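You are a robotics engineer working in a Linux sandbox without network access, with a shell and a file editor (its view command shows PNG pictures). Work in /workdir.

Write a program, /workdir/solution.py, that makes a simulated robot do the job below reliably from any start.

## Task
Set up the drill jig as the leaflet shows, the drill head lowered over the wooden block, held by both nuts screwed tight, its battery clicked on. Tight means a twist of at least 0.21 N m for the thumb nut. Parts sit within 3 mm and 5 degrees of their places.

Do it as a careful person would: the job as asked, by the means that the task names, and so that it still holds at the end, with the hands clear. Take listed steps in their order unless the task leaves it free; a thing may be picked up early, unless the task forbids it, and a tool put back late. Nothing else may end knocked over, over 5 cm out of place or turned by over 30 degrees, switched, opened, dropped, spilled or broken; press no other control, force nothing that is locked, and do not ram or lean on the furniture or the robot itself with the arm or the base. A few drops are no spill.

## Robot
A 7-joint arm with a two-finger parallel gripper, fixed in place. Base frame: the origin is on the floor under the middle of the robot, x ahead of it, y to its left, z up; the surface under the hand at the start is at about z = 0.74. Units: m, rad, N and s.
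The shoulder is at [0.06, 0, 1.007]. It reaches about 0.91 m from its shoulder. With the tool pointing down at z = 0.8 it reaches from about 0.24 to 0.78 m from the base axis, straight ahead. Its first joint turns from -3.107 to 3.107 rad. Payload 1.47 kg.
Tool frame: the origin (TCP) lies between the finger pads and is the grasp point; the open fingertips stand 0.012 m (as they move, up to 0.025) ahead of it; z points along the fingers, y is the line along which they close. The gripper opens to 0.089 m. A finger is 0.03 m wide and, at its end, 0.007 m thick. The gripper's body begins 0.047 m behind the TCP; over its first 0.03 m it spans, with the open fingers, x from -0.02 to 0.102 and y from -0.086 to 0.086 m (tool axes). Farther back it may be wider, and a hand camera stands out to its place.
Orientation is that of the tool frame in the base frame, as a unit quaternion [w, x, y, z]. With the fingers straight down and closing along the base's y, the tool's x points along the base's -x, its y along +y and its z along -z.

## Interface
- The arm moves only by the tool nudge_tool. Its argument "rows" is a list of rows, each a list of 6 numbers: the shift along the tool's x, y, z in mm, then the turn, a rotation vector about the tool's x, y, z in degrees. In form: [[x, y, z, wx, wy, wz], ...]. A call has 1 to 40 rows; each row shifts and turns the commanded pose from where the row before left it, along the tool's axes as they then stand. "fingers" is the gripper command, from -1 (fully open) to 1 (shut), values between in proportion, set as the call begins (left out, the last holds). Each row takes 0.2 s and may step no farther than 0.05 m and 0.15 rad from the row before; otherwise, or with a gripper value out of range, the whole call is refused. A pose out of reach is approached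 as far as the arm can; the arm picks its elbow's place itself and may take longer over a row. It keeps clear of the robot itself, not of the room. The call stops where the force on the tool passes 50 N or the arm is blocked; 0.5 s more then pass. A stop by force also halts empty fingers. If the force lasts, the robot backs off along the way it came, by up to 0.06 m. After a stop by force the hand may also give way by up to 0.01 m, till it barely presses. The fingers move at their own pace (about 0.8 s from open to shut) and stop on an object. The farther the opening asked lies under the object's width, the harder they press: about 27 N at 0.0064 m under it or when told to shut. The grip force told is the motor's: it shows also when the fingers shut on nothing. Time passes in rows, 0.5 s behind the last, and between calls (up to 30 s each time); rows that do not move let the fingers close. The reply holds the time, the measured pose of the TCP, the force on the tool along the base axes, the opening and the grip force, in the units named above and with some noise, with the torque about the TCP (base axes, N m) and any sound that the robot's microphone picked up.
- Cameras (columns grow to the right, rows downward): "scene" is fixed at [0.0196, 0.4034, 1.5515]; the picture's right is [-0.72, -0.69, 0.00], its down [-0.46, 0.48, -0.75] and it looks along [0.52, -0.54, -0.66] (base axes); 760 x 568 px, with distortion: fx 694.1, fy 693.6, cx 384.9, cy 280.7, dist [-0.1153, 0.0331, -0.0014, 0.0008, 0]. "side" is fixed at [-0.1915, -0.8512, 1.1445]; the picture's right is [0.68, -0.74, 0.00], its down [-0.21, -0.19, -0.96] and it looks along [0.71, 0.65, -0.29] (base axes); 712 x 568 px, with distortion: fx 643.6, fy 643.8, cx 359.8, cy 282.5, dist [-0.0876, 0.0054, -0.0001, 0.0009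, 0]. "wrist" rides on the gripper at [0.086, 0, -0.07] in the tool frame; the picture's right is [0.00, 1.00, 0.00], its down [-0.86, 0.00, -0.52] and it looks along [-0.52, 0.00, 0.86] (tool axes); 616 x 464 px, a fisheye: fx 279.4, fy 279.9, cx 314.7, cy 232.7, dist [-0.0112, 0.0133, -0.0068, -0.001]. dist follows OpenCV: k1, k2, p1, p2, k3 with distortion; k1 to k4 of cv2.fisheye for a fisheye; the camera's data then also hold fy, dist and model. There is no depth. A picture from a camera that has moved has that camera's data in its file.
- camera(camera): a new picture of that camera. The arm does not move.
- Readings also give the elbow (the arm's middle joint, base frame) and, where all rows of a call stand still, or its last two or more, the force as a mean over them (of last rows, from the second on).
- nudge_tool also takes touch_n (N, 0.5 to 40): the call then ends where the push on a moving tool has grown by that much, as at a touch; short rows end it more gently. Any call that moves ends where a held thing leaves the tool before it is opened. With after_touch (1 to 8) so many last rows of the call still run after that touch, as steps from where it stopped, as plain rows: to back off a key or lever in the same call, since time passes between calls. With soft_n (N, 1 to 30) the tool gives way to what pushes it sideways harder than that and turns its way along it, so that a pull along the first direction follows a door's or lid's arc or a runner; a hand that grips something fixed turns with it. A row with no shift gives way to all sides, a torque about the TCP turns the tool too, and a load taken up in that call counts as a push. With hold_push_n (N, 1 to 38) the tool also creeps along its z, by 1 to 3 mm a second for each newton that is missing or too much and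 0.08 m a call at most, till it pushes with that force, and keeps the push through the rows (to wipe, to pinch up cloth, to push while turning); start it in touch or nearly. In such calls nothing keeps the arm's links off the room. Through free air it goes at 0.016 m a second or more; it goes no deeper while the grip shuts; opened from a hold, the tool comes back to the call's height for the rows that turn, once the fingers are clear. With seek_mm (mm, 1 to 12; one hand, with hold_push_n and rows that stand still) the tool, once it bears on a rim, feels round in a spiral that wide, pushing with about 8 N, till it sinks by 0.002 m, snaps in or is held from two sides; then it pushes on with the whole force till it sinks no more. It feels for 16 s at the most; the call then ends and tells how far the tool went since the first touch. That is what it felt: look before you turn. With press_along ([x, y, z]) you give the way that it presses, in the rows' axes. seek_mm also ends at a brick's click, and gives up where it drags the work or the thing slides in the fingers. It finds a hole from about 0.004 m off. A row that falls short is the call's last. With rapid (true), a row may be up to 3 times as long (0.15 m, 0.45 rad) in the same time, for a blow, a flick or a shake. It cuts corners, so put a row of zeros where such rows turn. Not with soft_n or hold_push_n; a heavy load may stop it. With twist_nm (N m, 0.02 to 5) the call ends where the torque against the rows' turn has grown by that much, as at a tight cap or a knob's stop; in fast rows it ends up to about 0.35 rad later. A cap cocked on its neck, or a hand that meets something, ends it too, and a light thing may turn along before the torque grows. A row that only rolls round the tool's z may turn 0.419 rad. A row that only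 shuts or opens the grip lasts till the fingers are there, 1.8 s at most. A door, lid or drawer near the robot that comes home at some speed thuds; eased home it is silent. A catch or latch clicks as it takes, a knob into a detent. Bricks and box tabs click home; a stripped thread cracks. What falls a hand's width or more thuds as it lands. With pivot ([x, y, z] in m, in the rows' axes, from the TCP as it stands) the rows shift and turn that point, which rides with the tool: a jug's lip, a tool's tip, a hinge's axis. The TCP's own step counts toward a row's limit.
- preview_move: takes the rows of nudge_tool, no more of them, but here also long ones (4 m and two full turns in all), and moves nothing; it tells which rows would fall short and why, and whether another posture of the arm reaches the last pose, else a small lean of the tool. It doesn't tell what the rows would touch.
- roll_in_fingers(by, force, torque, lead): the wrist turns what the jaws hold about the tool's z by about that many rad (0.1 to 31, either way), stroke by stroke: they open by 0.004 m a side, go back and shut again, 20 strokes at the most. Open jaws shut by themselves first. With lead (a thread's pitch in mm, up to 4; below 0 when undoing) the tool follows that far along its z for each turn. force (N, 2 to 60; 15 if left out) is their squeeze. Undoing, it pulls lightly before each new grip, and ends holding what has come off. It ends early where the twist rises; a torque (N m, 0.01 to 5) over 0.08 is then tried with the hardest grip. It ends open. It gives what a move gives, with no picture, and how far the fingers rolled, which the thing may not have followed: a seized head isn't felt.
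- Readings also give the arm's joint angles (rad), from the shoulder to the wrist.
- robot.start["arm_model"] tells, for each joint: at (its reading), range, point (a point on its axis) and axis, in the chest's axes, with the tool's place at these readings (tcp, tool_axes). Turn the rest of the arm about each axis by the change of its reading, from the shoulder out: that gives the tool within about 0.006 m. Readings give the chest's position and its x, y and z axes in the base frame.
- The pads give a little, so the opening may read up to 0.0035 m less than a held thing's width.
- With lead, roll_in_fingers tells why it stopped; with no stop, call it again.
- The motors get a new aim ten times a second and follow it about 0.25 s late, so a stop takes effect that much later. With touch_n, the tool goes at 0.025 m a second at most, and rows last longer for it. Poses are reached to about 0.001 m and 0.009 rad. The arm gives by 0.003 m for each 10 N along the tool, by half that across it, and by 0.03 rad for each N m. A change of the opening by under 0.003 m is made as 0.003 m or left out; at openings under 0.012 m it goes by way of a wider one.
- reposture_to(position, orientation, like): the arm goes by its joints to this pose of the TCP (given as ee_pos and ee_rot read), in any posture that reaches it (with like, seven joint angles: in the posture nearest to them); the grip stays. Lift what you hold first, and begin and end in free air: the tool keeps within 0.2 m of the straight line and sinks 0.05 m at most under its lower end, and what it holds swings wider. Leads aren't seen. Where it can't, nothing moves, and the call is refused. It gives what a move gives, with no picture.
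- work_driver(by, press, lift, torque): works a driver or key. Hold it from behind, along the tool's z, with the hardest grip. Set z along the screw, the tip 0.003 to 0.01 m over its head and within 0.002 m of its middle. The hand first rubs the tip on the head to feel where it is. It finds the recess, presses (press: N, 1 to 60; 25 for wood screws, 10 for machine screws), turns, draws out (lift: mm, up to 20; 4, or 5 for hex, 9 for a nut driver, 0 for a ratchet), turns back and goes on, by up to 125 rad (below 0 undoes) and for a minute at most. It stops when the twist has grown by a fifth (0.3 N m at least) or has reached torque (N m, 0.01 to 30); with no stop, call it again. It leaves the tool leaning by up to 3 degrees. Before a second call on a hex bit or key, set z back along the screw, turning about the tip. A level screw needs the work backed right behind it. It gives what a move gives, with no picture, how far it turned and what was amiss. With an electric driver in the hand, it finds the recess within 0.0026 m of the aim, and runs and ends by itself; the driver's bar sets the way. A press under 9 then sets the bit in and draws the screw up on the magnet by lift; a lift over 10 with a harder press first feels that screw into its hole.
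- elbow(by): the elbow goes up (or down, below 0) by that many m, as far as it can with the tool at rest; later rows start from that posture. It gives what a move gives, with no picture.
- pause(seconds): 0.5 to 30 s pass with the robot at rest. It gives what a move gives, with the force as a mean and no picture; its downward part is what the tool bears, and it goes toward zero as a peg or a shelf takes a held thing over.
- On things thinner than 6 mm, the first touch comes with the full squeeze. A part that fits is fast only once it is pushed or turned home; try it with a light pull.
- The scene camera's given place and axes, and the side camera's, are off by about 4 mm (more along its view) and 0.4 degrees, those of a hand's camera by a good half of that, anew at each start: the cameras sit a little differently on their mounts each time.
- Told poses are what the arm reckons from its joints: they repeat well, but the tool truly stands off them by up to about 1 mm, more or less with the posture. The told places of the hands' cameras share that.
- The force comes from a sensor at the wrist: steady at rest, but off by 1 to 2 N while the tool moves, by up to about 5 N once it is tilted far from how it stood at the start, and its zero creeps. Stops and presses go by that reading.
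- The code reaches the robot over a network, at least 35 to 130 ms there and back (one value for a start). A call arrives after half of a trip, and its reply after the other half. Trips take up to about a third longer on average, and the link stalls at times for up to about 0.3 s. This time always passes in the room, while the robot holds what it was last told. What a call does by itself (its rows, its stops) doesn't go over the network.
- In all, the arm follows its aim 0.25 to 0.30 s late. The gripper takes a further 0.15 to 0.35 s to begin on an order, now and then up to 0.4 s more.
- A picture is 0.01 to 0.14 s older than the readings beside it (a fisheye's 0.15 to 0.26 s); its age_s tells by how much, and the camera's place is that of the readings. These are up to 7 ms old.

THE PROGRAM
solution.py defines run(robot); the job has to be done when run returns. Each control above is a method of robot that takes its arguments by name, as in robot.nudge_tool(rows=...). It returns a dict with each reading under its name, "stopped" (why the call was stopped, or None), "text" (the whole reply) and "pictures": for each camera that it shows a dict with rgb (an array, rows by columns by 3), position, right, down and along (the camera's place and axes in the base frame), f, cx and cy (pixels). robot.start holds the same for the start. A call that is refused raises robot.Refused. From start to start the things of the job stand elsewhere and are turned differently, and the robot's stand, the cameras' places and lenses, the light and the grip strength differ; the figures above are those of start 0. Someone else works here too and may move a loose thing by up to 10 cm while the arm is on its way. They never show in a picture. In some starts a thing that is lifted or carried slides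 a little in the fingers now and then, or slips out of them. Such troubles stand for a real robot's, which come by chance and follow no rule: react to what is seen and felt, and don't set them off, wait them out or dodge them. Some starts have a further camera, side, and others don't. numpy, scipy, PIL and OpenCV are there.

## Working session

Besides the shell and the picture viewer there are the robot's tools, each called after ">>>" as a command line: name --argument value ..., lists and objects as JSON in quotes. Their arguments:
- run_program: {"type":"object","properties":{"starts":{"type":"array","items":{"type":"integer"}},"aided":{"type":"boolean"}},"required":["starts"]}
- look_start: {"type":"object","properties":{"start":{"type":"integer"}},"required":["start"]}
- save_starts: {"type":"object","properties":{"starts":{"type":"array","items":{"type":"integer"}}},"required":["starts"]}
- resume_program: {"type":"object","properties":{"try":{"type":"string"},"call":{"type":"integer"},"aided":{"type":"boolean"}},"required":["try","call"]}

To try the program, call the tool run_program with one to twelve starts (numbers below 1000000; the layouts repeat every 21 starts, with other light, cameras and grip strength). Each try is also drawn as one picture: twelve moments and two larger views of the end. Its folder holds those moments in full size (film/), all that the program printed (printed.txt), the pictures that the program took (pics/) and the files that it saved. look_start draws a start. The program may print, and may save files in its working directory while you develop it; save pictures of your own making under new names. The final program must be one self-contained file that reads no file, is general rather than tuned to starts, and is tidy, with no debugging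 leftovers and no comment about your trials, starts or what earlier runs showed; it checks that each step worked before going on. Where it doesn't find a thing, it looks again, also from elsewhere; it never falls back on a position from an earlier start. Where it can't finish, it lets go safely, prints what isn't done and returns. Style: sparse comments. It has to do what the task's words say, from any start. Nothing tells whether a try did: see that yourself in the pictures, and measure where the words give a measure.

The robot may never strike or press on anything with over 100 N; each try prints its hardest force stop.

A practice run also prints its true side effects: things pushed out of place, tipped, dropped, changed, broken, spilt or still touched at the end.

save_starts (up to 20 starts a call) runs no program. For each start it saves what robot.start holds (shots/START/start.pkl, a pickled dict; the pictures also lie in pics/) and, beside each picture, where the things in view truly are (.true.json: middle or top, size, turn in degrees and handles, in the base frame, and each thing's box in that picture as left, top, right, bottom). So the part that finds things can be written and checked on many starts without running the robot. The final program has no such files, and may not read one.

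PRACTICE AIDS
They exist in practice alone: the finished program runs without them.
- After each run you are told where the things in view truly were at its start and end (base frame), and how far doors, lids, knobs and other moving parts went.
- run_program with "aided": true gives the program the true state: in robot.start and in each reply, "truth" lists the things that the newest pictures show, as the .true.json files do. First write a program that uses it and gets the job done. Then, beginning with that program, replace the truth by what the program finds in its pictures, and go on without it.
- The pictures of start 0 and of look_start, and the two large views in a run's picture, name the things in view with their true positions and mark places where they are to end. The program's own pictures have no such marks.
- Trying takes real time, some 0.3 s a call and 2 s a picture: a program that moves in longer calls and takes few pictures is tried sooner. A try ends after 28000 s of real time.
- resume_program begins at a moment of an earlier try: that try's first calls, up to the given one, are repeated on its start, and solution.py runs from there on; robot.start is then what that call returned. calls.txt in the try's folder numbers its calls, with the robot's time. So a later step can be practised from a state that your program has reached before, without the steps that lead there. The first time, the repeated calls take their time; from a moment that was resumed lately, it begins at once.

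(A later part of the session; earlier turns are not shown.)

```bash
cd /workdir; cat src/a_base.py src/b_shapes.py
```

```text
"""Sets up the spot drill jig: pins, waste board, block, sleeves, drill head, washers, nuts, battery."""
import functools
import itertools
import re

import cv2
import numpy as np
from scipy import ndimage
from scipy.spatial.transform import Rotation

MM = 1e-3
X, Y, Z = np.eye(3)
BENCH = 0.74
OPEN = 0.089


class Trouble(Exception):
    """A step did not work."""


# ---------------------------------------------------------------- geometry

def unit(v):
    v = np.asarray(v, float)
    return v / (np.linalg.norm(v, axis=-1, keepdims=True) + 1e-12)


def norm(v):
    return np.linalg.norm(v, axis=-1)


def turn(axis, degrees):
    return Rotation.from_rotvec(unit(axis) * np.radians(degrees)).as_matrix()


def rotvec(R):
    return Rotation.from_matrix(R).as_rotvec()


def spin(w):
    return Rotation.from_rotvec(w).as_matrix()


def angle(a, b):
    return np.degrees(np.arccos(np.clip(np.sum(unit(a) * unit(b), -1), -1, 1)))


def swing(a, b):
    """The shortest turn that takes direction a to b."""
    axis = np.cross(a, b)
    if norm(axis) < 1e-9:
        axis = np.cross(a, X if abs(a[0]) < 0.9 else Y)
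    return turn(axis, angle(a, b))


def pose(p=(0, 0, 0), R=None):
    T = np.eye(4)
    T[:3, 3] = p
    if R is not None:
        T[:3, :3] = R
    return T


def inv(T):
    return np.linalg.inv(T)


def apply(T, points):
    return np.asarray(points, float) @ T[:3, :3].T + T[:3, 3]


def shifted(T, by):
    T = T.copy()
    T[..., :3, 3] += by
    return T


def heading(v):
    return np.degrees(np.arctan2(v[..., 1], v[..., 0]))


def blend(A, B, s):
    w = rotvec(B[:3, :3] @ A[:3, :3].T)
    return pose(A[:3, 3] + s * (B[:3, 3] - A[:3, 3]), spin(w * s) @ A[:3, :3])


def gap(A, B):
    """Distance (m) and turn (degrees) between two poses."""
    return norm(A[:3, 3] - B[:3, 3]), np.degrees(norm(rotvec(A[:3, :3].T @ B[:3, :3])))


# ---------------------------------------------------------------- kinematics

class Chain:
    def __init__(self, start):
        m = start["arm_model"]
        chest = pose(start["chest position"], np.array(start["chest axes"]).T)
        self.at = np.array(m["at"])
        self.low, self.high = np.array(m["range"]).T
        self.points = apply(chest, m["point"])
        self.axes = unit(np.array(m["axis"]) @ chest[:3, :3].T)
        self.tool = chest @ pose(m["tcp"], Rotation.from_matrix(np.array(m["tool_axes"]).T).as_matrix())
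        self.shoulder = self.points[0]

    def forward(self, q):
        """Tool poses, joint points and joint axes for rows of joint angles."""
        n = len(q)
        R, t = np.tile(np.eye(3), (n, 1, 1)), np.zeros((n, 3))
        points, axes = [], []
        for p, a, by in zip(self.points, self.axes, (q - self.at).T):
            points.append(R @ p + t)
            axes.append(R @ a)
            K = np.cross(np.eye(3), a)
            R = R @ (np.eye(3) + np.sin(by)[:, None, None] * K + (1 - np.cos(by))[:, None, None] * (K @ K))
            t = points[-1] - R @ p
        T = np.tile(np.eye(4), (n, 1, 1))
        T[:, :3, :3], T[:, :3, 3] = R, t
        return T @ self.tool, np.stack(points, 1), np.stack(axes, 1)

    def upright_seed(self, T, swivel=0.0, roll=0.0):
        """An elbow-up posture that faces each pose."""
        bearing = np.radians(heading(T[:, :3, 3] - 0.25 * T[:, :3, 2] - self.shoulder))
        q = np.tile([0.0, 0.3, 0.0, 1.5, roll, 1.5, 0.0], (len(T), 1))
        q[:, 0], q[:, 2] = bearing - swivel / 2, swivel
        R = self.forward(q)[0][:, :3, :3]
        half = unit(R[:, :, 2] + T[:, :3, 2])
        x = T[:, :3, 0] - 2 * half * np.sum(half * T[:, :3, 0], 1, keepdims=True)
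        q[:, 6] = np.arctan2(np.sum(x * R[:, :, 1], 1), np.sum(x * R[:, :, 0], 1))
        return q

    def spare_reach(self, T):
        """Roughly how much farther out each pose could lie."""
        wrist = apply(inv(self.tool), self.points[5])
        to = (self.shoulder - T[:, :3, 3])[:, None] @ T[:, :3, :3]
        arm = norm(self.points[3] - self.shoulder) + norm(self.points[5] - self.points[3])
        return arm - np.hypot(norm(to[:, 0, :2]) - norm(wrist[:2]), to[:, 0, 2] - wrist[2])

    def solve(self, T, seed=None):
        """Joint angles for rows of tool poses, and which of them are reached."""
        low, high = self.low + 0.1, self.high - 0.1
        q = np.clip(self.upright_seed(T) if seed is None else np.broadcast_to(seed, (len(T), 7)), low, high)
        for _ in range(45):
            F, points, axes = self.forward(q)
            miss = np.hstack([T[:, :3, 3] - F[:, :3, 3],
                              0.2 * rotvec(T[:, :3, :3] @ F[:, :3, :3].transpose(0, 2, 1))])
            if norm(miss).max() < 1e-4:
                break
            full = np.concatenate([np.cross(axes, F[:, None, :3, 3] - points), 0.2 * axes], 2)
            damping = (1e-5 + 0.02 * norm(miss))[:, None, None] * np.eye(6)
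            free = np.tile([1, 1, 0.2, 1, 1, 1, 1], (len(q), 1))
            for _ in range(2):
                J = full * free[..., None]
                step = (J @ np.linalg.solve(J.transpose(0, 2, 1) @ J + damping, miss[..., None]))[..., 0] * free
                stuck = (q <= low) & (step < 0) | (q >= high) & (step > 0)
                free = np.where(stuck.any(1, keepdims=True), ~stuck, free)
            q = np.clip(q + step / np.maximum(1, np.abs(step).max(1, keepdims=True) / 0.4), low, high)
        return q, (norm(miss) < 5e-4) & (np.abs(q[:, 2]) < 1.3)


# ---------------------------------------------------------------- shapes (sizes given in mm)

def spread(length, pitch):
    n = int(length / pitch + 1.37)
    return (np.arange(n) + 0.5) / n


def circle(centre, radius, pitch):
    a = 2 * np.pi * spread(max(2 * np.pi * radius, 10 * pitch), pitch)
    out = np.stack([np.cos(a), np.sin(a), 0 * a], 1)
    return centre + radius * out, np.cross(Z, out)


def lattice(low, high, pitch):
    ticks = [np.linspace(a, b, int(np.ceil((b - a) / pitch)) + 1) for a, b in zip(low, high)]
    return np.stack(np.meshgrid(*ticks, indexing="ij"), -1)


class Box:
    def __init__(self, x, y, z, colour=None):
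        spans = np.array([(-s / 2, s / 2) if np.isscalar(s) else sorted(s) for s in (x, y, z)]) * MM
        self.centre, self.half, self.colour = spans.mean(1), np.ptp(spans, axis=1) / 2, colour

    def distance(self, p):
        d = np.abs(p - self.centre) - self.half
        return norm(np.maximum(d, 0)) + np.minimum(d.max(-1), 0)

    def hit(self, eye, rays, shrink=0.0):
        """Where along each ray it is entered; inf for a miss."""
        rays = np.where(np.abs(rays) < 1e-9, 1e-9, rays)
        mid, reach = (self.centre - eye) / rays, np.maximum(self.half - shrink, 0) / np.abs(rays)
        near, far = (mid - reach).max(-1), (mid + reach).min(-1)
        return np.where((near < far) & (far > 0), near, np.inf)

    def edges(self, eye, pitch):
        for k, a, b in itertools.product(range(3), (-1, 1), (-1, 1)):
            s = spread(2 * self.half[k], pitch)
            corner = np.roll(np.stack([2 * s - 1, a + 0 * s, b + 0 * s], 1), k, 1)
            yield self.centre + corner * self.half, np.tile(np.eye(3)[k], (len(s), 1))

    def skin(self, pitch):
        p = lattice(-self.half, self.half, pitch).reshape(-1, 3)
        return p[(np.abs(p) > self.half - 1e-6).any(1)] + self.centre


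class Rod:
    """A round piece along z; a pair of diameters makes it a cone."""

    def __init__(self, diameter, z, colour=None, x=0, y=0):
        self.ends = np.broadcast_to(diameter, 2) * MM / 2
        self.centre, self.colour = np.array([x, y, np.mean(z)]) * MM, colour
        self.half = np.array([self.ends.mean(), self.ends.mean(), (z[1] - z[0]) * MM / 2])

    def distance(self, p):
        p = p - self.centre
        d = np.stack([norm(p[..., :2]) - self.half[0], np.abs(p[..., 2]) - self.half[2]], -1)
        return norm(np.maximum(d, 0)) + np.minimum(d.max(-1), 0)

    def hit(self, eye, rays, shrink=0.0):
        rays = np.where(np.abs(rays) < 1e-9, 1e-9, rays)
        to = self.centre - eye
        flat = np.sum(rays[..., :2] ** 2, -1)
        mid = rays[..., :2] @ to[:2] / flat
        chord = np.sqrt(np.maximum(mid ** 2 - (to[:2] @ to[:2] - (self.ends.min() - shrink) ** 2) / flat, 0))
        level, reach = to[2] / rays[..., 2], (self.half[2] - shrink) / np.abs(rays[..., 2])
        near, far = np.maximum(mid - chord, level - reach), np.minimum(mid + chord, level + reach)
        return np.where((near < far) & (far > 0), near, np.inf)

    def edges(self, eye, pitch):
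        for radius, sign in zip(self.ends, (-1, 1)):
            yield circle(self.centre + sign * self.half[2] * Z, radius, pitch)
        to = eye - self.centre
        s = spread(2 * self.half[2], pitch)[:, None]
        if norm(to[:2]) > 1.2 * self.half[0]:
            for sign in (-1, 1):
                a = np.arctan2(to[1], to[0]) + sign * np.arccos(self.half[0] / norm(to[:2]))
                out = np.array([np.cos(a), np.sin(a), 0])
                foot, top = self.ends[0] * out - self.half[2] * Z, self.ends[1] * out + self.half[2] * Z
                yield self.centre + foot + s * (top - foot), np.tile(unit(top - foot), (len(s), 1))

    def skin(self, pitch):
        levels = np.linspace(0, 1, int(np.ceil(2 * self.half[2] / pitch)) + 1)
        rings = [(s, np.interp(s, (0, 1), self.ends)) for s in levels]
        rings += [(s, r) for s in (0, 1) for r in np.arange(self.ends[s] - pitch, 0, -pitch)]
        return np.vstack([circle(self.centre + (2 * s - 1) * self.half[2] * Z, r, pitch)[0] for s, r in rings])


class Shape:
    """Solid pieces, and the mouths of holes as (x, y, z, diameter)."""

    def __init__(self, pieces, mouths=()):
        self.pieces, self.mouths = pieces, np.array(mouths) * MM
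        self.low = np.min([p.centre - p.half for p in pieces], 0)
        self.high = np.max([p.centre + p.half for p in pieces], 0)
        self.radius = norm(np.maximum(-self.low, self.high))
        self.body = max(pieces, key=lambda piece: piece.half.prod())
        self.colours = sorted({p.colour for p in pieces if p.colour})
        self.skin = np.vstack([p.skin(np.clip(self.radius / 10, 3 * MM, 8 * MM)) for p in pieces])

    def distance(self, p):
        return np.min([piece.distance(p) for piece in self.pieces], 0)

    def hit(self, eye, rays, shrink=0.0):
        return np.min([piece.hit(eye, rays, shrink) for piece in self.pieces], 0)

    def edges(self, eye, pitch):
        lines = [e for piece in self.pieces for e in piece.edges(eye, pitch)]
        lines += [circle(m[:3], m[3] / 2, pitch) for m in self.mouths]
        return np.vstack([p for p, _ in lines]), np.vstack([t for _, t in lines])


BOTH = (-1, 1)
POST, POST_TOP, PLATE = 78, 139.1, 16
PIN_HOLES = [(s * 35, -33) for s in BOTH]
LEAN = pose([0, -0.0965, 0], turn(X, 60.7))

SHAPES = {
    "jig": Shape(
        [Box(229.8, 129.8, (-PLATE, -0.4), "grey")]
        + [piece for s in BOTH for piece in (
            Rod(11.8, (-0.4, 113.6), "grey", s * POST), Rod(7.6, (113.6, POST_TOP), "grey", s * POST),
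            Box((s * 26.1, s * 63.9), (26.1, 37.9), (-0.4, 25.4), "grey"),
            Box((s * 56.1, s * 63.9), (-11.9, 26.1), (-0.4, 25.4), "grey"))],
        [(x, y, -0.4, 8) for x, y in PIN_HOLES]),
    "stand": Shape([Box(200, 50, (0, 8), "blue")] + [Rod(22, (8, 80), "blue", s * POST) for s in BOTH]
                   + [Rod(8, (80, 91), "grey", s * POST) for s in BOTH]),
    "tray": Shape([Box(200, 44, (0, 8), "blue")] + [Box((x - 6, x + 6), 16, (8, 16), "blue") for x in (-75, -25)]),
    "sleeve rack": Shape([Box(110, 46, (0, 8), "blue")]),
    "pin rack": Shape([Box(90, 40, (0, 18), "blue")]),
    "leaflet": Shape([Box(420, (0, 303), (-2, 0), "grey")]),
    "pin": Shape([Rod(7, (-24, -12), "brass"), Rod(13.8, (-12, 20), "brass"), Rod((13.8, 9), (20, 24), "brass")]),
    "board": Shape([Box(110, 50, 12, "brown")]),
    "block": Shape([Box(110, 50, 18, "wood")]),
    "sleeve": Shape([Rod(21.6, (-49.5, 49.5), "red")], [(0, 0, s * 49.5, 13.4) for s in BOTH]),
    "head": Shape(
        [Box(188, 30, (-7, 11), "grey"), Box(48.7, 46, (11, 66.6), "grey"), Rod(27.7, (-20, -7), "grey"),
         Rod(17.2, (-36.5, -20), "grey"), Rod(5, (-72, -36.5), "grey")]
        + [Box((s * 21.2, s * 24.4), 36, (66.6, 72), "grey") for s in BOTH],
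        [(s * POST, 0, z, 13) for s in BOTH for z in (-7, 11)]),
    "washer": Shape([Rod(23, (-2.5, 2.5), "grey")], [(0, 0, s * 2.5, 9) for s in BOTH]),
    "nut": Shape([Rod(28.7, (-2.4, 8), "brass"), Rod(17, (-8, -2.4), "brass")], [(0, 0, s * 8, 8) for s in BOTH]),
    "battery": Shape([Box(38.7, 40.4, (-16.7, 5.6), "orange"), Box(38.7, 40.8, (5.6, 16.6), "grey")]),
}
RACKS = ("stand", "tray", "sleeve rack", "pin rack")
PARTS = {"sleeve": 2, "block": 1, "board": 1, "battery": 1, "head": 1, "nut": 2, "pin": 2, "washer": 2}
ROUND, WOOD = ("pin", "sleeve", "washer", "nut"), ("board", "block")


class Thing:
    def __init__(self, kind, T):
        self.kind, self.shape, self.T = kind, SHAPES[kind], T
        self.fitted = False

    @property
    def p(self):
        return self.T[:3, 3]

    def local(self, points):
        return (points - self.p) @ self.T[:3, :3]

    def distance(self, points, far=0.03):
        """Signed distance of the points, capped at far."""
        p = self.local(points)
        near = ((p > self.shape.low - far) & (p < self.shape.high + far)).all(-1)
        out = np.full(p.shape[:-1], far)
        if near.any():
            out[near] = np.minimum(self.shape.distance(p[near]), far)
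        return out

    def hides(self, eye, points, shrink=0.0):
        eye, rays = self.local(eye), (points - eye) @ self.T[:3, :3]
        near = norm(np.cross(unit(rays), eye)) < self.shape.radius + 0.005
        out = np.zeros(near.shape, bool)
        if near.any():
            out[near] = self.shape.hit(eye, rays[near], shrink) < 1
        return out


def fingertip(width):
    """How far the fingertips stand ahead of the TCP at this opening."""
    return np.sqrt(0.055 ** 2 - (width / 2 - 0.009) ** 2) - 0.030


def hand_pieces(width):
    """The hand as (piece, pose in the tool frame, spacing of test points, room it needs)."""
    half, tip = width / 2 / MM, fingertip(width) / MM
    knee, knee_z = np.interp(half, (0, 22, 44.5), (54, 72, 87)), np.interp(half, (0, 22, 44.5), (-44, -50, -68))
    here, pieces = pose(), []
    for s in BOTH:
        pieces += [
            (Box(31, (s * half, s * (half + 7)), (tip - 42, tip)), here, 3.5, 0.5),
            (Box(20, (s * (half + 7), s * (half + 13.5)), (tip - 45, tip - 10)), here, 5, 1.5),
            (Box(29, (s * (half + 3), s * (half + 20)), (tip - 62, tip - 41)), here, 7, 3),
            (Box(22, (s * (half + 20), s * (half + 36)), (tip - 72, tip - 52)), here, 7, 3),
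            (Box(14, (s * 45, s * knee), (knee_z - 16, knee_z + 12)), here, 8, 3)]
    for k in range(3):
        z = (-72 - 26 * k, -46 - 26 * k)
        pieces += [(Box((-23 - 5 * k, 33 + 2 * k), 92 - 15 * k, z), here, 10, 3.5), (Box((-17, 23), 102 - 6 * k, z), here, 10, 3.5)]
    return pieces + [
        (Box((-57, -32), 34, (-118, -81)), here, 6, 4),
        (Box(27, 25, 25), pose([0.092, 0, -0.0823], turn(Y, -31.2)), 4.5, 3),
        (Box(58, 10, 10), pose([0.060, 0, -0.1075], turn(Y, -31.2)), 4, 3),
        (Box(20, (38, 54), (-175, -155)), here, 10, 4),
        (Rod(84, (-295, -124)), here, 14, 6)]
```

```bash
cd /workdir; cat src/e_arm.py src/f_seats.py
```

```text
# ---------------------------------------------------------------- the arm

STILL = [0] * 6
DOWN = np.diag([1.0, -1, -1])


def line(A, B, speed=0.15, rate=35):
    """The poses from A to B, one for each row, at this speed (m/s) and rate (degrees/s)."""
    distance, degrees = gap(A, B)
    count = int(max(distance / speed, degrees / rate) / 0.2) + 1
    return [blend(A, B, s) for s in np.linspace(0, 1, count + 1)[1:]]


class Arm:
    """The robot's controls. T is the measured pose; aim is the commanded one, from which rows count."""

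    def __init__(self, robot):
        self.robot, self.chain = robot, Chain(robot.start)
        self.note(robot.start)
        self.aim, self.opening = self.T, OPEN
        self.lens = Lens(robot.start["pictures"]["wrist"], self.T)

    def note(self, reply):
        self.reply, self.stopped = reply, reply.get("stopped") or ""
        self.T = pose(reply["ee_pos"], Rotation.from_quat(np.roll(reply["ee_rot"], -1)).as_matrix())
        self.q, self.width = np.array(reply["joint angles"]), reply["width"]
        self.touched = "as much as was asked" in self.stopped

    def call(self, control, **arguments):
        try:
            self.note(getattr(self.robot, control)(**arguments))
        except self.robot.Refused as refusal:
            raise Trouble(f"the robot refused a move: {refusal}") from None
        if self.stopped:
            self.aim = self.T

    def follow(self, poses, **options):
        """Goes through the poses, one to a row; tells whether it got to the last without a touch."""
        for first in range(0, len(poses), 40):
            way = [self.aim] + poses[first:first + 40]
            steps = [inv(a) @ b for a, b in zip(way, way[1:])]
            rows = [[*(s[:3, 3] / MM), *np.degrees(rotvec(s[:3, :3]))] for s in steps]
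            self.call("nudge_tool", rows=np.round(rows, 4).tolist(), **options)
            if self.touched:
                passed = [blend(a, b, s) for a, b in zip(way, way[1:]) for s in np.linspace(0, 1, 9)]
                self.aim = min(passed, key=lambda T: norm(T[:3, 3] - self.T[:3, 3]))
                return False
            if self.stopped:
                raise Trouble(self.stopped.split(";")[0])
            if "out of reach" in self.reply["text"] and gap(self.T, way[-1])[0] > 3 * MM:
                self.swing_to(self.T, self.q)
                raise Trouble("the arm fell short of its aim")
            self.aim = way[-1]
        return True

    def move(self, target, speed=0.15, **options):
        return self.follow(line(self.aim, target, speed), **options)

    def feel(self, by, force, speed=0.008):
        """Moves up or down by so much; tells whether this force stopped it."""
        return not self.move(shifted(self.aim, by * Z), speed, touch_n=force)

    def seek(self):
        self.call("nudge_tool", rows=[STILL] * 4, hold_push_n=8, seek_mm=4, press_along=(-self.T[2, :3]).tolist())
        self.aim = self.T

    def swing_to(self, target, q, splits=3):
        """Goes by the joints to this posture, in shorter legs if the robot finds no way."""
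        quaternion = np.roll(Rotation.from_matrix(target[:3, :3]).as_quat(), 1)
        try:
            self.call("reposture_to", position=target[:3, 3].tolist(), orientation=quaternion.tolist(), like=q.tolist())
        except Trouble:
            if not splits:
                raise
            halfway = (self.q + q) / 2
            self.swing_to(self.chain.forward(halfway[None])[0][0], halfway, splits - 1)
            self.swing_to(target, q, splits - 1)
        if self.stopped:
            raise Trouble(self.stopped.split(";")[0])
        self.aim = target

    def set_opening(self, width):
        if width != self.opening:
            self.call("nudge_tool", rows=[STILL] * 2, fingers=float(np.clip(1 - 2 * width / OPEN, -1, 1)))
            self.opening = width

    def roll(self, by, **options):
        """Turns what stands between the fingers; gives how far they rolled."""
        self.call("roll_in_fingers", by=by, **options)
        self.aim, self.opening = self.T, self.width
        return self.reply["fingers rolled"]

    def rest(self):
        """Waits a moment; gives the upward force on the tool."""
        self.call("pause", seconds=0.5)
        return self.reply.get("mean force", self.reply["ft_force"])[2]

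    def look(self):
        self.rest()
        picture = self.robot.camera(camera="wrist")["pictures"]["wrist"]
        return View(self.lens, picture, self.T[:3, 3], self.width)


# ---------------------------------------------------------------- room to move

@functools.cache
def hand_points(width_mm):
    """Test points on the hand, and the room that each needs."""
    parts = [(apply(T, piece.skin(pitch * MM)), need * MM) for piece, T, pitch, need in hand_pieces(width_mm * MM)]
    return np.vstack([p for p, _ in parts]), np.hstack([np.full(len(p), need) for p, need in parts])


def carried(poses, points):
    return points @ poses[:, :3, :3].transpose(0, 2, 1) + poses[:, None, :3, 3]


def room(points, need, things, floor=-np.inf, far=0.03):
    """For each row of points, the least room to spare."""
    spare = np.minimum((points[..., 2] - floor - need).min(1), far)
    low, high = points.min(1), points.max(1)
    reach = far + np.max(need)
    for thing in things:
        near = norm(np.clip(thing.p, low, high) - thing.p) < thing.shape.radius + reach
        if near.any():
            spare[near] = np.minimum(spare[near], (thing.distance(points[near], reach) - need).min(1))
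    return spare


def hand_room(poses, width, things, floor=-np.inf, stride=1):
    points, need = hand_points(round(width / MM))
    return room(carried(np.array(poses), points[::stride]), need[::stride], things, floor)


def tip_height(T, width):
    """How high the lowest corner of the fingertips is over the bench."""
    x, y, z, height = T[:, 2].T
    return height + z * fingertip(width) - np.abs(x) * 15.5 * MM - np.abs(y) * (width / 2 + 7 * MM) - BENCH


def part_room(poses, shape, things, floor=-np.inf):
    return room(carried(np.array(poses), shape.skin[::2]), 0, things, floor)


# The forearm as balls: how far back from the wrist joint, how far aside along that joint's axis, radius (mm).
FOREARM = np.array([(0, 20, 44), (0, -20, 44), (0, -62, 46), (30, -60, 40), (60, -58, 40), (85, -45, 42), (110, -30, 43),
                    (60, 0, 42), (135, 0, 48), (165, 0, 48), (200, 0, 48), (240, 0, 52), (290, 0, 90)]) * MM


def link_room(chain, q, things):
    _, joints, axes = chain.forward(q)
    balls = joints[:, None, 5] - FOREARM[:, :1] * axes[:, None, 4] + FOREARM[:, 1:2] * axes[:, None, 5]
    return room(balls, FOREARM[:, 2] + 4 * MM, things, BENCH)


def postures(chain, T, things):
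    """Joint angles for rows of tool poses, with the elbow swung aside if it must be, and which of them will do."""
    q, reached = chain.solve(T)
    free = link_room(chain, q, things) > 0
    for swivel, roll in itertools.product((0.4, -0.4, 0.9, -0.9), (0, 1, -1)):
        blocked = np.flatnonzero(reached & ~free)
        if not len(blocked):
            break
        other, fine = chain.solve(T[blocked], chain.upright_seed(T[blocked], swivel, roll))
        q[blocked], free[blocked] = other, fine & (link_room(chain, other, things) > 0)
    return q, reached & free


def awkwardness(chain, q):
    """Grows as joints near their ends and as the arm stretches out or swings its elbow aside."""
    slack = np.minimum(q - chain.low, chain.high - q).min(1)
    return np.maximum(0.6 - slack, 0) * 2 + np.maximum(0.9 - q[:, 3], 0) * 2 + np.abs(q[:, 2]) + np.maximum(0.3 - np.abs(q[:, 5]), 0)


# ---------------------------------------------------------------- grasps

# Faces to pinch: closing axis, width, their span across that axis and along z, the depth worth having (mm).
FIT_GRIPS = {
    "pin": [(Y, 14, (0, 0), (-12, 20), 20)],
    "sleeve": [(Y, 21.6, (0, 0), (19, 49.5), 22)],
    "washer": [(Y, 23, (0, 0), (-2.5, 2.5), 4.6)],
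    "nut": [(Y, 29.6, (0, 0), (-2.4, 8), 10.4)],
    "board": [(Y, 50, (-16, 16), (-6, 6), 11)],
    "block": [(Y, 50, (-16, 16), (-9, 9), 15)],
    "battery": [(Y, 42, (-19, 19), (-17, 17), 22), (X, 40, (-20, 20), (-17, 17), 22)],
    "head": [(X, 50, (-23, 23), (11, 67), 36)],
}
# Further faces, good only for setting a part down elsewhere, and for sliding the heavy head along the bench.
GRIPS = {
    "fit": {},
    "fetch": {"board": [(Y, 50, (s * 18, s * 50), (-6, 6), 11) for s in BOTH],
              "block": [(Y, 50, (s * 18, s * 50), (-9, 9), 15) for s in BOTH],
              "sleeve": [(Y, 21.6, (0, 0), (-15, 15), 22)]},
    "slide": {"head": [(X, 28, (0, 0), (-20, -7), 20), (X, 18, (0, 0), (-36, -20), 20)]
              + [(Z, 18, (x - 14, x + 14), (-15, 15), 22) for x in (-78, -50, 50, 78)]},
}
STEEPEST = 68
SLIDING = (0.025, 12)


def face_points(face):
    """The middle between the two faces, points on each as counted from there, and how many make an ample grip."""
    axis, width, across, along, worth = face
    flat = lattice((min(across), along[0]), (max(across), along[1]), worth / 14).reshape(-1, 2)
    ample = np.sum((flat[:, 1] > along[1] - worth - 0.01) & (np.abs(flat[:, 0] - np.mean(across)) < 14.5))
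    points = flat @ np.array([X, Y] if axis[2] else [np.cross(axis, Z), Z]) + 2 * axis[2] * Z
    return points.mean(0), np.array([points - points.mean(0) + s * width / 2 * axis for s in BOTH]), ample


def pinches(face, closing):
    """Tool poses that pinch the faces along this closing line, each with the pose once they lie flat, and its cost."""
    axis, width, _, _, worth = face
    middle, points, ample = face_points(face)
    upward = Y if axis[2] else Z
    askew = angle(axis, closing)
    pitches = np.arange(-180, 180, 7.5)
    for pitch in pitches if askew else np.union1d(pitches, [-25, -20, -12, -10, -5, 5, 10, 12, 20, 25]):
        z = turn(axis, pitch) @ -upward
        square = np.stack([np.cross(axis, z), axis, z], 1)
        R = swing(axis, closing) @ square
        x, _, ahead = np.moveaxis(points @ R, -1, 0)
        for aside in (0, -6, 6, -11, 11):
            on_pad = np.abs(x - aside) < 14.5
            first = np.where(on_pad, ahead, 99).min(1).max()
            for share in (0.4, 0.55, 0.7, 0.82, 0.92, 1.0, 1.15, 1.3, 1.5):
                depth = first + worth * share
                held = np.sum(on_pad & (ahead < depth) & (ahead > depth - 40), 1).min() / ample
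                if held > 0.3:
                    tcp = np.array([aside * MM, 0, depth * MM - fingertip(width * MM)])
                    cost = 3 * abs(1 - held) + abs(aside) / 10 + abs(share - 1.1) / 3 + askew / 10
                    yield pose(middle * MM + R @ tcp, R), pose(middle * MM + square @ tcp, square), cost


class Grasps:
    """All the ways to take a kind of part, in the part's frame; a family differs only by the part's symmetry."""

    def __init__(self, kind, purpose):
        rows = []
        for number, face in enumerate(FIT_GRIPS[kind] + GRIPS[purpose].get(kind, [])):
            axis, width = face[:2]
            across = [a for a in ([X] if kind in ROUND else np.eye(3)) if not a @ axis and purpose != "fit"]
            for closing in [axis] + [turn(a, s * by) @ axis for a in across for s in BOTH for by in (7, 14, 24)]:
                rows += [(G, H, width * MM, cost + (number >= len(FIT_GRIPS[kind]))) for G, H, cost in pinches(face, closing)]
        spins = np.array([pose(R=turn(Z, s)) for s in range(0, 360, 10 if kind in ROUND else 180)])
        G, H, widths, costs = map(np.array, zip(*rows))
        self.approach, self.hold = ((spins @ poses[:, None]).reshape(-1, 4, 4) for poses in (G, H))
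        self.across = self.hold[:, :3, 1]
        if kind in ROUND:
            self.hold = np.repeat(H, len(spins), 0)
        self.widths, self.costs, self.families = (np.repeat(a, len(spins)) for a in (widths, costs, np.arange(len(G))))


grasps = functools.lru_cache(4)(Grasps)


class Transfer:
    """A way to take a thing to a goal: the grasp, the openings before and after, and the arm's postures."""

    def __init__(self, approach, hold, width, opening, q, family):
        self.approach, self.hold, self.width = approach, hold, width
        self.opening, self.q, self.family = opening, q, family
        self.purpose = self.path = self.goal = self.goal_q = self.release = None


def rising(T, height):
    return [shifted(T, h * Z) for h in np.linspace(0, height, int(height / 0.012) + 2)]


def batches(indices, size):
    return np.array_split(indices, len(indices) // size + 1) if len(indices) else []


class Planner:
    def __init__(self, chain, thing, others, failed):
        self.chain, self.thing, self.others, self.failed = chain, thing, others, failed

    def picks(self, purpose, goals, allowed=None):
        """Grasps that can be taken where the thing lies and may serve one of the goals, best first."""
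        options = grasps(self.thing.kind, purpose)
        T, widths = self.thing.T @ options.approach, options.widths
        lean = angle(T[:, :3, 2], -Z)
        tipped = np.abs(T[:, 2, 1] - options.across @ self.thing.T[2, :3])
        spare = np.minimum(self.chain.spare_reach(T), self.chain.spare_reach(shifted(T, 0.04 * Z)))
        usable = (lean < STEEPEST) & (tip_height(T, widths) > 0.4 * MM) & (spare > 5 * MM) & (tipped < 0.27)
        if allowed:
            usable &= allowed(options.hold)
        lean_at_goal = np.full(len(T), 180.0)
        for goal in goals[np.unique(goals[:, 2].round(3), axis=0, return_index=True)[1]]:
            ends = goal @ options.hold[usable]
            leans = np.where(tip_height(ends, widths[usable]) > 0, angle(ends[:, :3, 2], -Z), 180)
            lean_at_goal[usable] = np.minimum(lean_at_goal[usable], leans)
        usable &= lean_at_goal < STEEPEST
        lean += 2 * np.maximum(lean_at_goal - 40, 0)
        facing = angle(T[:, :2, 0], T[:, :2, 3] - self.chain.shoulder[:2])
        costs = options.costs + lean / 25 + 3 * tipped + (facing / 180) ** 3 * 0.3 + np.maximum(0.025 - spare, 0) * 60
        for F in self.failed:
            alike = np.abs(T[:, :3, 1] @ F[:3, 1]) * (T[:, :3, 2] @ F[:3, 2]).clip(0)
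            costs += 2 * alike ** 8 * np.exp(-norm(T[:, :3, 3] - F[:3, 3]) / 0.02)
        for many in batches(np.flatnonzero(usable)[np.argsort(costs[usable])][:20000], 400):
            for width in np.unique(widths[many]):
                some = many[widths[many] == width]
                for few in batches(some[hand_room(T[some], width, self.others, BENCH, 17) > 0], 60):
                    for _, i, opening, q in sorted(self.free_picks(few, T, width), key=lambda f: f[0] + costs[f[1]]):
                        yield Transfer(options.approach[i], options.hold[i], width, opening, q, options.families[i])

    def free_picks(self, batch, T, width):
        batch = batch[hand_room(T[batch], width, self.others, BENCH) > 0]
        for slack in np.minimum(np.array([16, 28, 40, 10, 6]) * MM, OPEN - width):
            if not len(batch):
                break
            spare = hand_room(T[batch], width + slack, self.others)
            fits = (spare > 0) & (hand_room(T[batch], width + slack, [], BENCH) > 0)
            fits &= hand_room(T[batch], width + slack, [self.thing]) > 1.5 * MM
            if fits.any():
                q, reached = postures(self.chain, T[batch[fits]], self.others)
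                extra = awkwardness(self.chain, q) + np.maximum(1 - spare[fits] / 0.006, 0) + max(0.016 - slack, 0) * 60
                yield from ((e, i, width + slack, a) for e, i, a, ok in zip(extra, batch[fits], q, reached) if ok)
            batch = batch[~fits]

    def nips(self):
        """Shallow grasps for a thing that is barely in reach or hemmed in, best first."""
        faces = FIT_GRIPS[self.thing.kind] + GRIPS["fetch"].get(self.thing.kind, [])
        searches = [self.nip(*choice) for choice in itertools.product(faces, (0, 180), (-25, 25), (-0.5, 0.5))]
        for rounds, keep in ((5, 6), (7, 3), (16, 3)):
            found = sorted(((*list(itertools.islice(s, rounds))[-1], s) for s in searches), key=lambda f: -f[0])[:keep]
            searches = [search for _, _, search in found]
        return [way for margin, way, _ in found if margin > 0]

    def nip(self, face, roll, aside, swivel):
        """Ever better grasps on these faces, each with the smallest of its margins (mm)."""
        thing, chain, (axis, width, _, _, worth) = self.thing, self.chain, face
        middle, points, _ = face_points(face)
        opening, tip = (width + 22) * MM, fingertip(width * MM) / MM
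        rng = np.random.default_rng(len(self.failed))
        mean = np.array([heading(thing.p - chain.shoulder) + aside, 0, -42, 0, 0, -tip, swivel])
        scatter = np.diag([15, 10, 15, 10, 3, 6, 0.4]) ** 2
        while True:
            tries = rng.multivariate_normal(mean, scatter, 300)
            R = thing.T[:3, :3].T @ Rotation.from_euler("ZXY", tries[:, :3], degrees=True).as_matrix() @ DOWN @ turn(Z, roll)
            G = np.tile(np.eye(4), (len(R), 1, 1))
            G[:, :3, :3], G[:, :3, 3] = R, (middle + (R @ tries[:, 3:6, None])[..., 0]) * MM
            T = thing.T @ G
            if thing.kind in ROUND:
                R = spin(np.radians(90 - heading(R[:, :, 1]))[:, None] * Z) @ R
            x, _, z = np.moveaxis(points @ R[:, None] - tries[:, None, None, 3:6], -1, 0)
            depth = np.minimum(15 - np.abs(x), tip - z).max(2).min(1) * min(1, 10 / worth)
            askew = 90 - np.abs(90 - angle(R[:, :, 1], axis))
            margins = np.min([depth - 2.2, chain.spare_reach(T) / MM - 3, (25 - askew) / 2, 9 - np.abs(tries[:, 4]),
                              STEEPEST - angle(T[:, :3, 2], -Z), 4 * (tip_height(T, width * MM) / MM - 1)], 0)
            best = np.argsort(-margins)[:150]
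            q, reached = chain.solve(T[best], chain.upright_seed(T[best], tries[best, 6]))
            margins = np.min([margins[best], hand_room(T[best], opening, self.others, BENCH - 2 * MM) / MM,
                              hand_room(T[best], opening, [thing]) / MM - 1, link_room(chain, q, self.others) / MM,
                              12 - 10 * np.abs(q[:, 2])], 0) - 10 * ~reached
            order = np.argsort(-margins)[:25]
            i, steps = best[order[0]], tries[best[order]] - mean
            mean, scatter = mean + steps.mean(0), steps.T @ steps / len(steps) + 1e-4 * np.eye(7)
            hold = G[i] @ pose(-tries[i, 4] * MM * Y)
            yield margins.max(), Transfer(G[i], hold, width * MM, opening, q[order[0]], (face[1:], roll, aside, swivel))

    def is_free(self, poses):
        """Whether the thing gets through these poses without pushing into its neighbours."""
        now = part_room([self.thing.T], self.thing.shape, self.others)[0]
        return part_room(poses, self.thing.shape, self.others).min() > min(now - MM, 2 * MM)

    def can_approach(self, way):
        above = rising(self.thing.T @ way.approach, 0.1)
        return hand_room(above, way.opening, self.others + [self.thing]).min() > 0

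    def place(self, way, goals, lift, leeway=0.0):
        """Completes the transfer with the best of the goals that its hold can serve."""
        T = goals @ way.hold
        usable = (angle(T[:, :3, 2], -Z) < STEEPEST) & (self.chain.spare_reach(T) > 0.01 - leeway)
        if usable.any():
            usable[usable] = hand_room(T[usable], way.width, self.others, BENCH) > -leeway
        if not usable.any():
            return False
        goals, T = goals[usable], T[usable]
        q, reached = postures(self.chain, T, self.others)
        high, reached_high = self.chain.solve(shifted(T, lift * Z), q)
        reached &= reached_high
        tight = np.maximum(1 - hand_room(shifted(T, 4 * MM * Z), way.width + 8 * MM, self.others) / 0.006, 0)
        costs = awkwardness(self.chain, q) + awkwardness(self.chain, high) + tight + np.abs(q[:, 6]) / 30
        for i in np.flatnonzero(reached)[np.argsort(costs[reached])][:8]:
            around = self.others + [Thing(self.thing.kind, goals[i])]
            for slack in (16 * MM, 8 * MM):
                if hand_room(rising(T[i], lift), way.width + slack, around).min() > -leeway:
                    way.goal, way.goal_q, way.release = goals[i], q[i], way.width + slack
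                    return True
        return False

    def carry(self, purpose, goal_sets, lift, allowed=None):
        """A transfer through the air to a goal from the first set that will do."""
        hopeless = set()
        for way in self.nips() if purpose == "nip" else self.picks(purpose, np.vstack(goal_sets), allowed):
            if way.family in hopeless or not self.can_approach(way):
                continue
            if not self.is_free(rising(self.thing.T @ way.approach @ inv(way.hold), 0.1)[purpose == "fit":]):
                continue
            if any(self.place(way, goals, lift) for goals in goal_sets):
                way.purpose = purpose
                return way
            hopeless.add(way.family)
            if len(hopeless) > 120:
                break
        return None

    def can_slide(self, way, path):
        poses = np.array(path[::-2][::-1])
        if not self.is_free(poses @ inv(way.hold)) or hand_room(poses, way.width + 0.012, self.others, stride=3).min() < 0:
            return False
        q, reached = self.chain.solve(poses, way.q)
        return reached.all() and link_room(self.chain, q, self.others).min() > 0

    def slide(self):
        """A way to pull the thing along the bench, if need be round a corner, to where it lies nearer and more freely."""
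        thing, best = self.thing, (np.inf, None)
        moves = np.array(list(itertools.product(range(0, 360, 20), (0.04, 0.08, 0.12, 0.16, 0.2), range(-60, 61, 20))))

        def hardship(poses):
            spots = carried(poses, thing.shape.body.centre[None])[:, 0]
            free = np.min([other.distance(spots + 0.03 * Z, 0.07) for other in self.others], 0)
            return np.maximum(norm(spots[:, :2] - self.chain.shoulder[:2]), 0.68) - free

        def moved(T, bearing, far, yaw):
            return pose(T[:3, 3] + turn(Z, bearing) @ X * far, turn(Z, yaw) @ T[:3, :3])

        for way in itertools.islice(filter(self.can_approach, self.picks("slide", thing.T[None])), 0, 120, 3):
            T = thing.T @ way.approach
            ends = np.array([moved(T, *move) for move in moves])
            costs = hardship(ends @ inv(way.hold)) + np.abs(moves) @ [0, 0.05, 1e-4]
            good = (costs < min(best[0], hardship(thing.T[None])[0]) - 0.015) & (self.chain.spare_reach(ends) > 0.01)
            if not good.any() or not self.is_free([T @ inv(way.hold)]):
                continue
            corners = [T] + [moved(T, *move) for move in itertools.product(range(0, 360, 45), (0.03, 0.06), (0, -25, 25))]
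            corners = [C for C in corners if self.can_slide(way, line(T, C, *SLIDING))]
            ranked = np.flatnonzero(good)[np.argsort(costs[good])]
            for i, C in itertools.product(itertools.islice((i for i in ranked if self.can_slide(way, [ends[i]])), 30), corners):
                path = line(T, C, *SLIDING) + line(C, ends[i], *SLIDING)
                if self.can_slide(way, path) and self.place(way, ends[i][None] @ inv(way.hold), 0.05):
                    way.purpose, way.path, best = "slide", path, (costs[i], way)
                    break
        return best[1]


# ---------------------------------------------------------------- the leaflet's steps

class Seat:
    """A part's place on the jig, how far above it the part first meets the jig, and where it may be let go (mm)."""

    def __init__(self, kind, place, entry, releases=(0,)):
        self.kind, self.T, self.entry = kind, pose(np.array(place) * MM), entry * MM
        self.releases = np.array(releases) * MM
        self.thing, self.done = None, False
        # How far short of its goal the part may stop, and the sideways steps (mm) to try where it catches.
        self.slack = {"nut": 4.5, "head": 6, "sleeve": 10}.get(kind, 3.8) * MM
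        self.taps = [(0, 0)]
        if kind in WOOD:
            self.taps = [(1.2, 0), (-1.2, 0), (0, 1.2), (0, -1.2), (2.4, 0), (-2.4, 0)]
        if kind == "battery":
            self.taps = [(1.5, 0), (-1.5, 0)]

    def goals(self, jig):
        """Sets of poses in which the part may be let go, the lowest first."""
        # Wood that leans toward the fences takes the hand camera's bracket past the post.
        lean = turn(X, -7 * (self.kind in WOOD))
        spins = np.array([pose(R=turn(Z, a)) for a in range(0, 360, 15 if self.kind in ROUND else 180)])
        return [jig.T @ self.T @ pose(release * Z, lean) @ spins for release in self.releases]

    def entry_over(self, jig, goal):
        return (jig.T @ self.T)[2, 3] + self.entry - goal[2, 3]

    def allows(self, G):
        """Which grasps suit the way this part goes in."""
        pitch = angle(G[:, :3, 2], -Z)
        if self.kind in WOOD:
            return (pitch > 7) & (pitch < 16) & (G[:, 2, 0] < 0)
        return pitch < {"washer": 39, "nut": 31, "battery": 26, "sleeve": 61, "pin": 53, "head": 61}[self.kind]


def leaflet_steps():
    posts = [s * POST for s in BOTH]
    return ([Seat("pin", (x, y, 12), 12, (0, 4)) for x, y in PIN_HOLES]
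            + [Seat("board", (0, 0, 6), 33, (3,)), Seat("block", (0, 0, 21), 21, (3,))]
            + [Seat("sleeve", (x, 0, 49.5), POST_TOP) for x in posts]
            + [Seat("head", (0, 0, 106), POST_TOP - 99)]
            + [Seat("washer", (x, 0, 119.5), POST_TOP - 117, (1, 6, 12)) for x in posts]
            + [Seat("nut", (x, 0, 130), POST_TOP - 122, (8,)) for x in posts]
            + [Seat("battery", (0, 0, 189.6), 6)])
```

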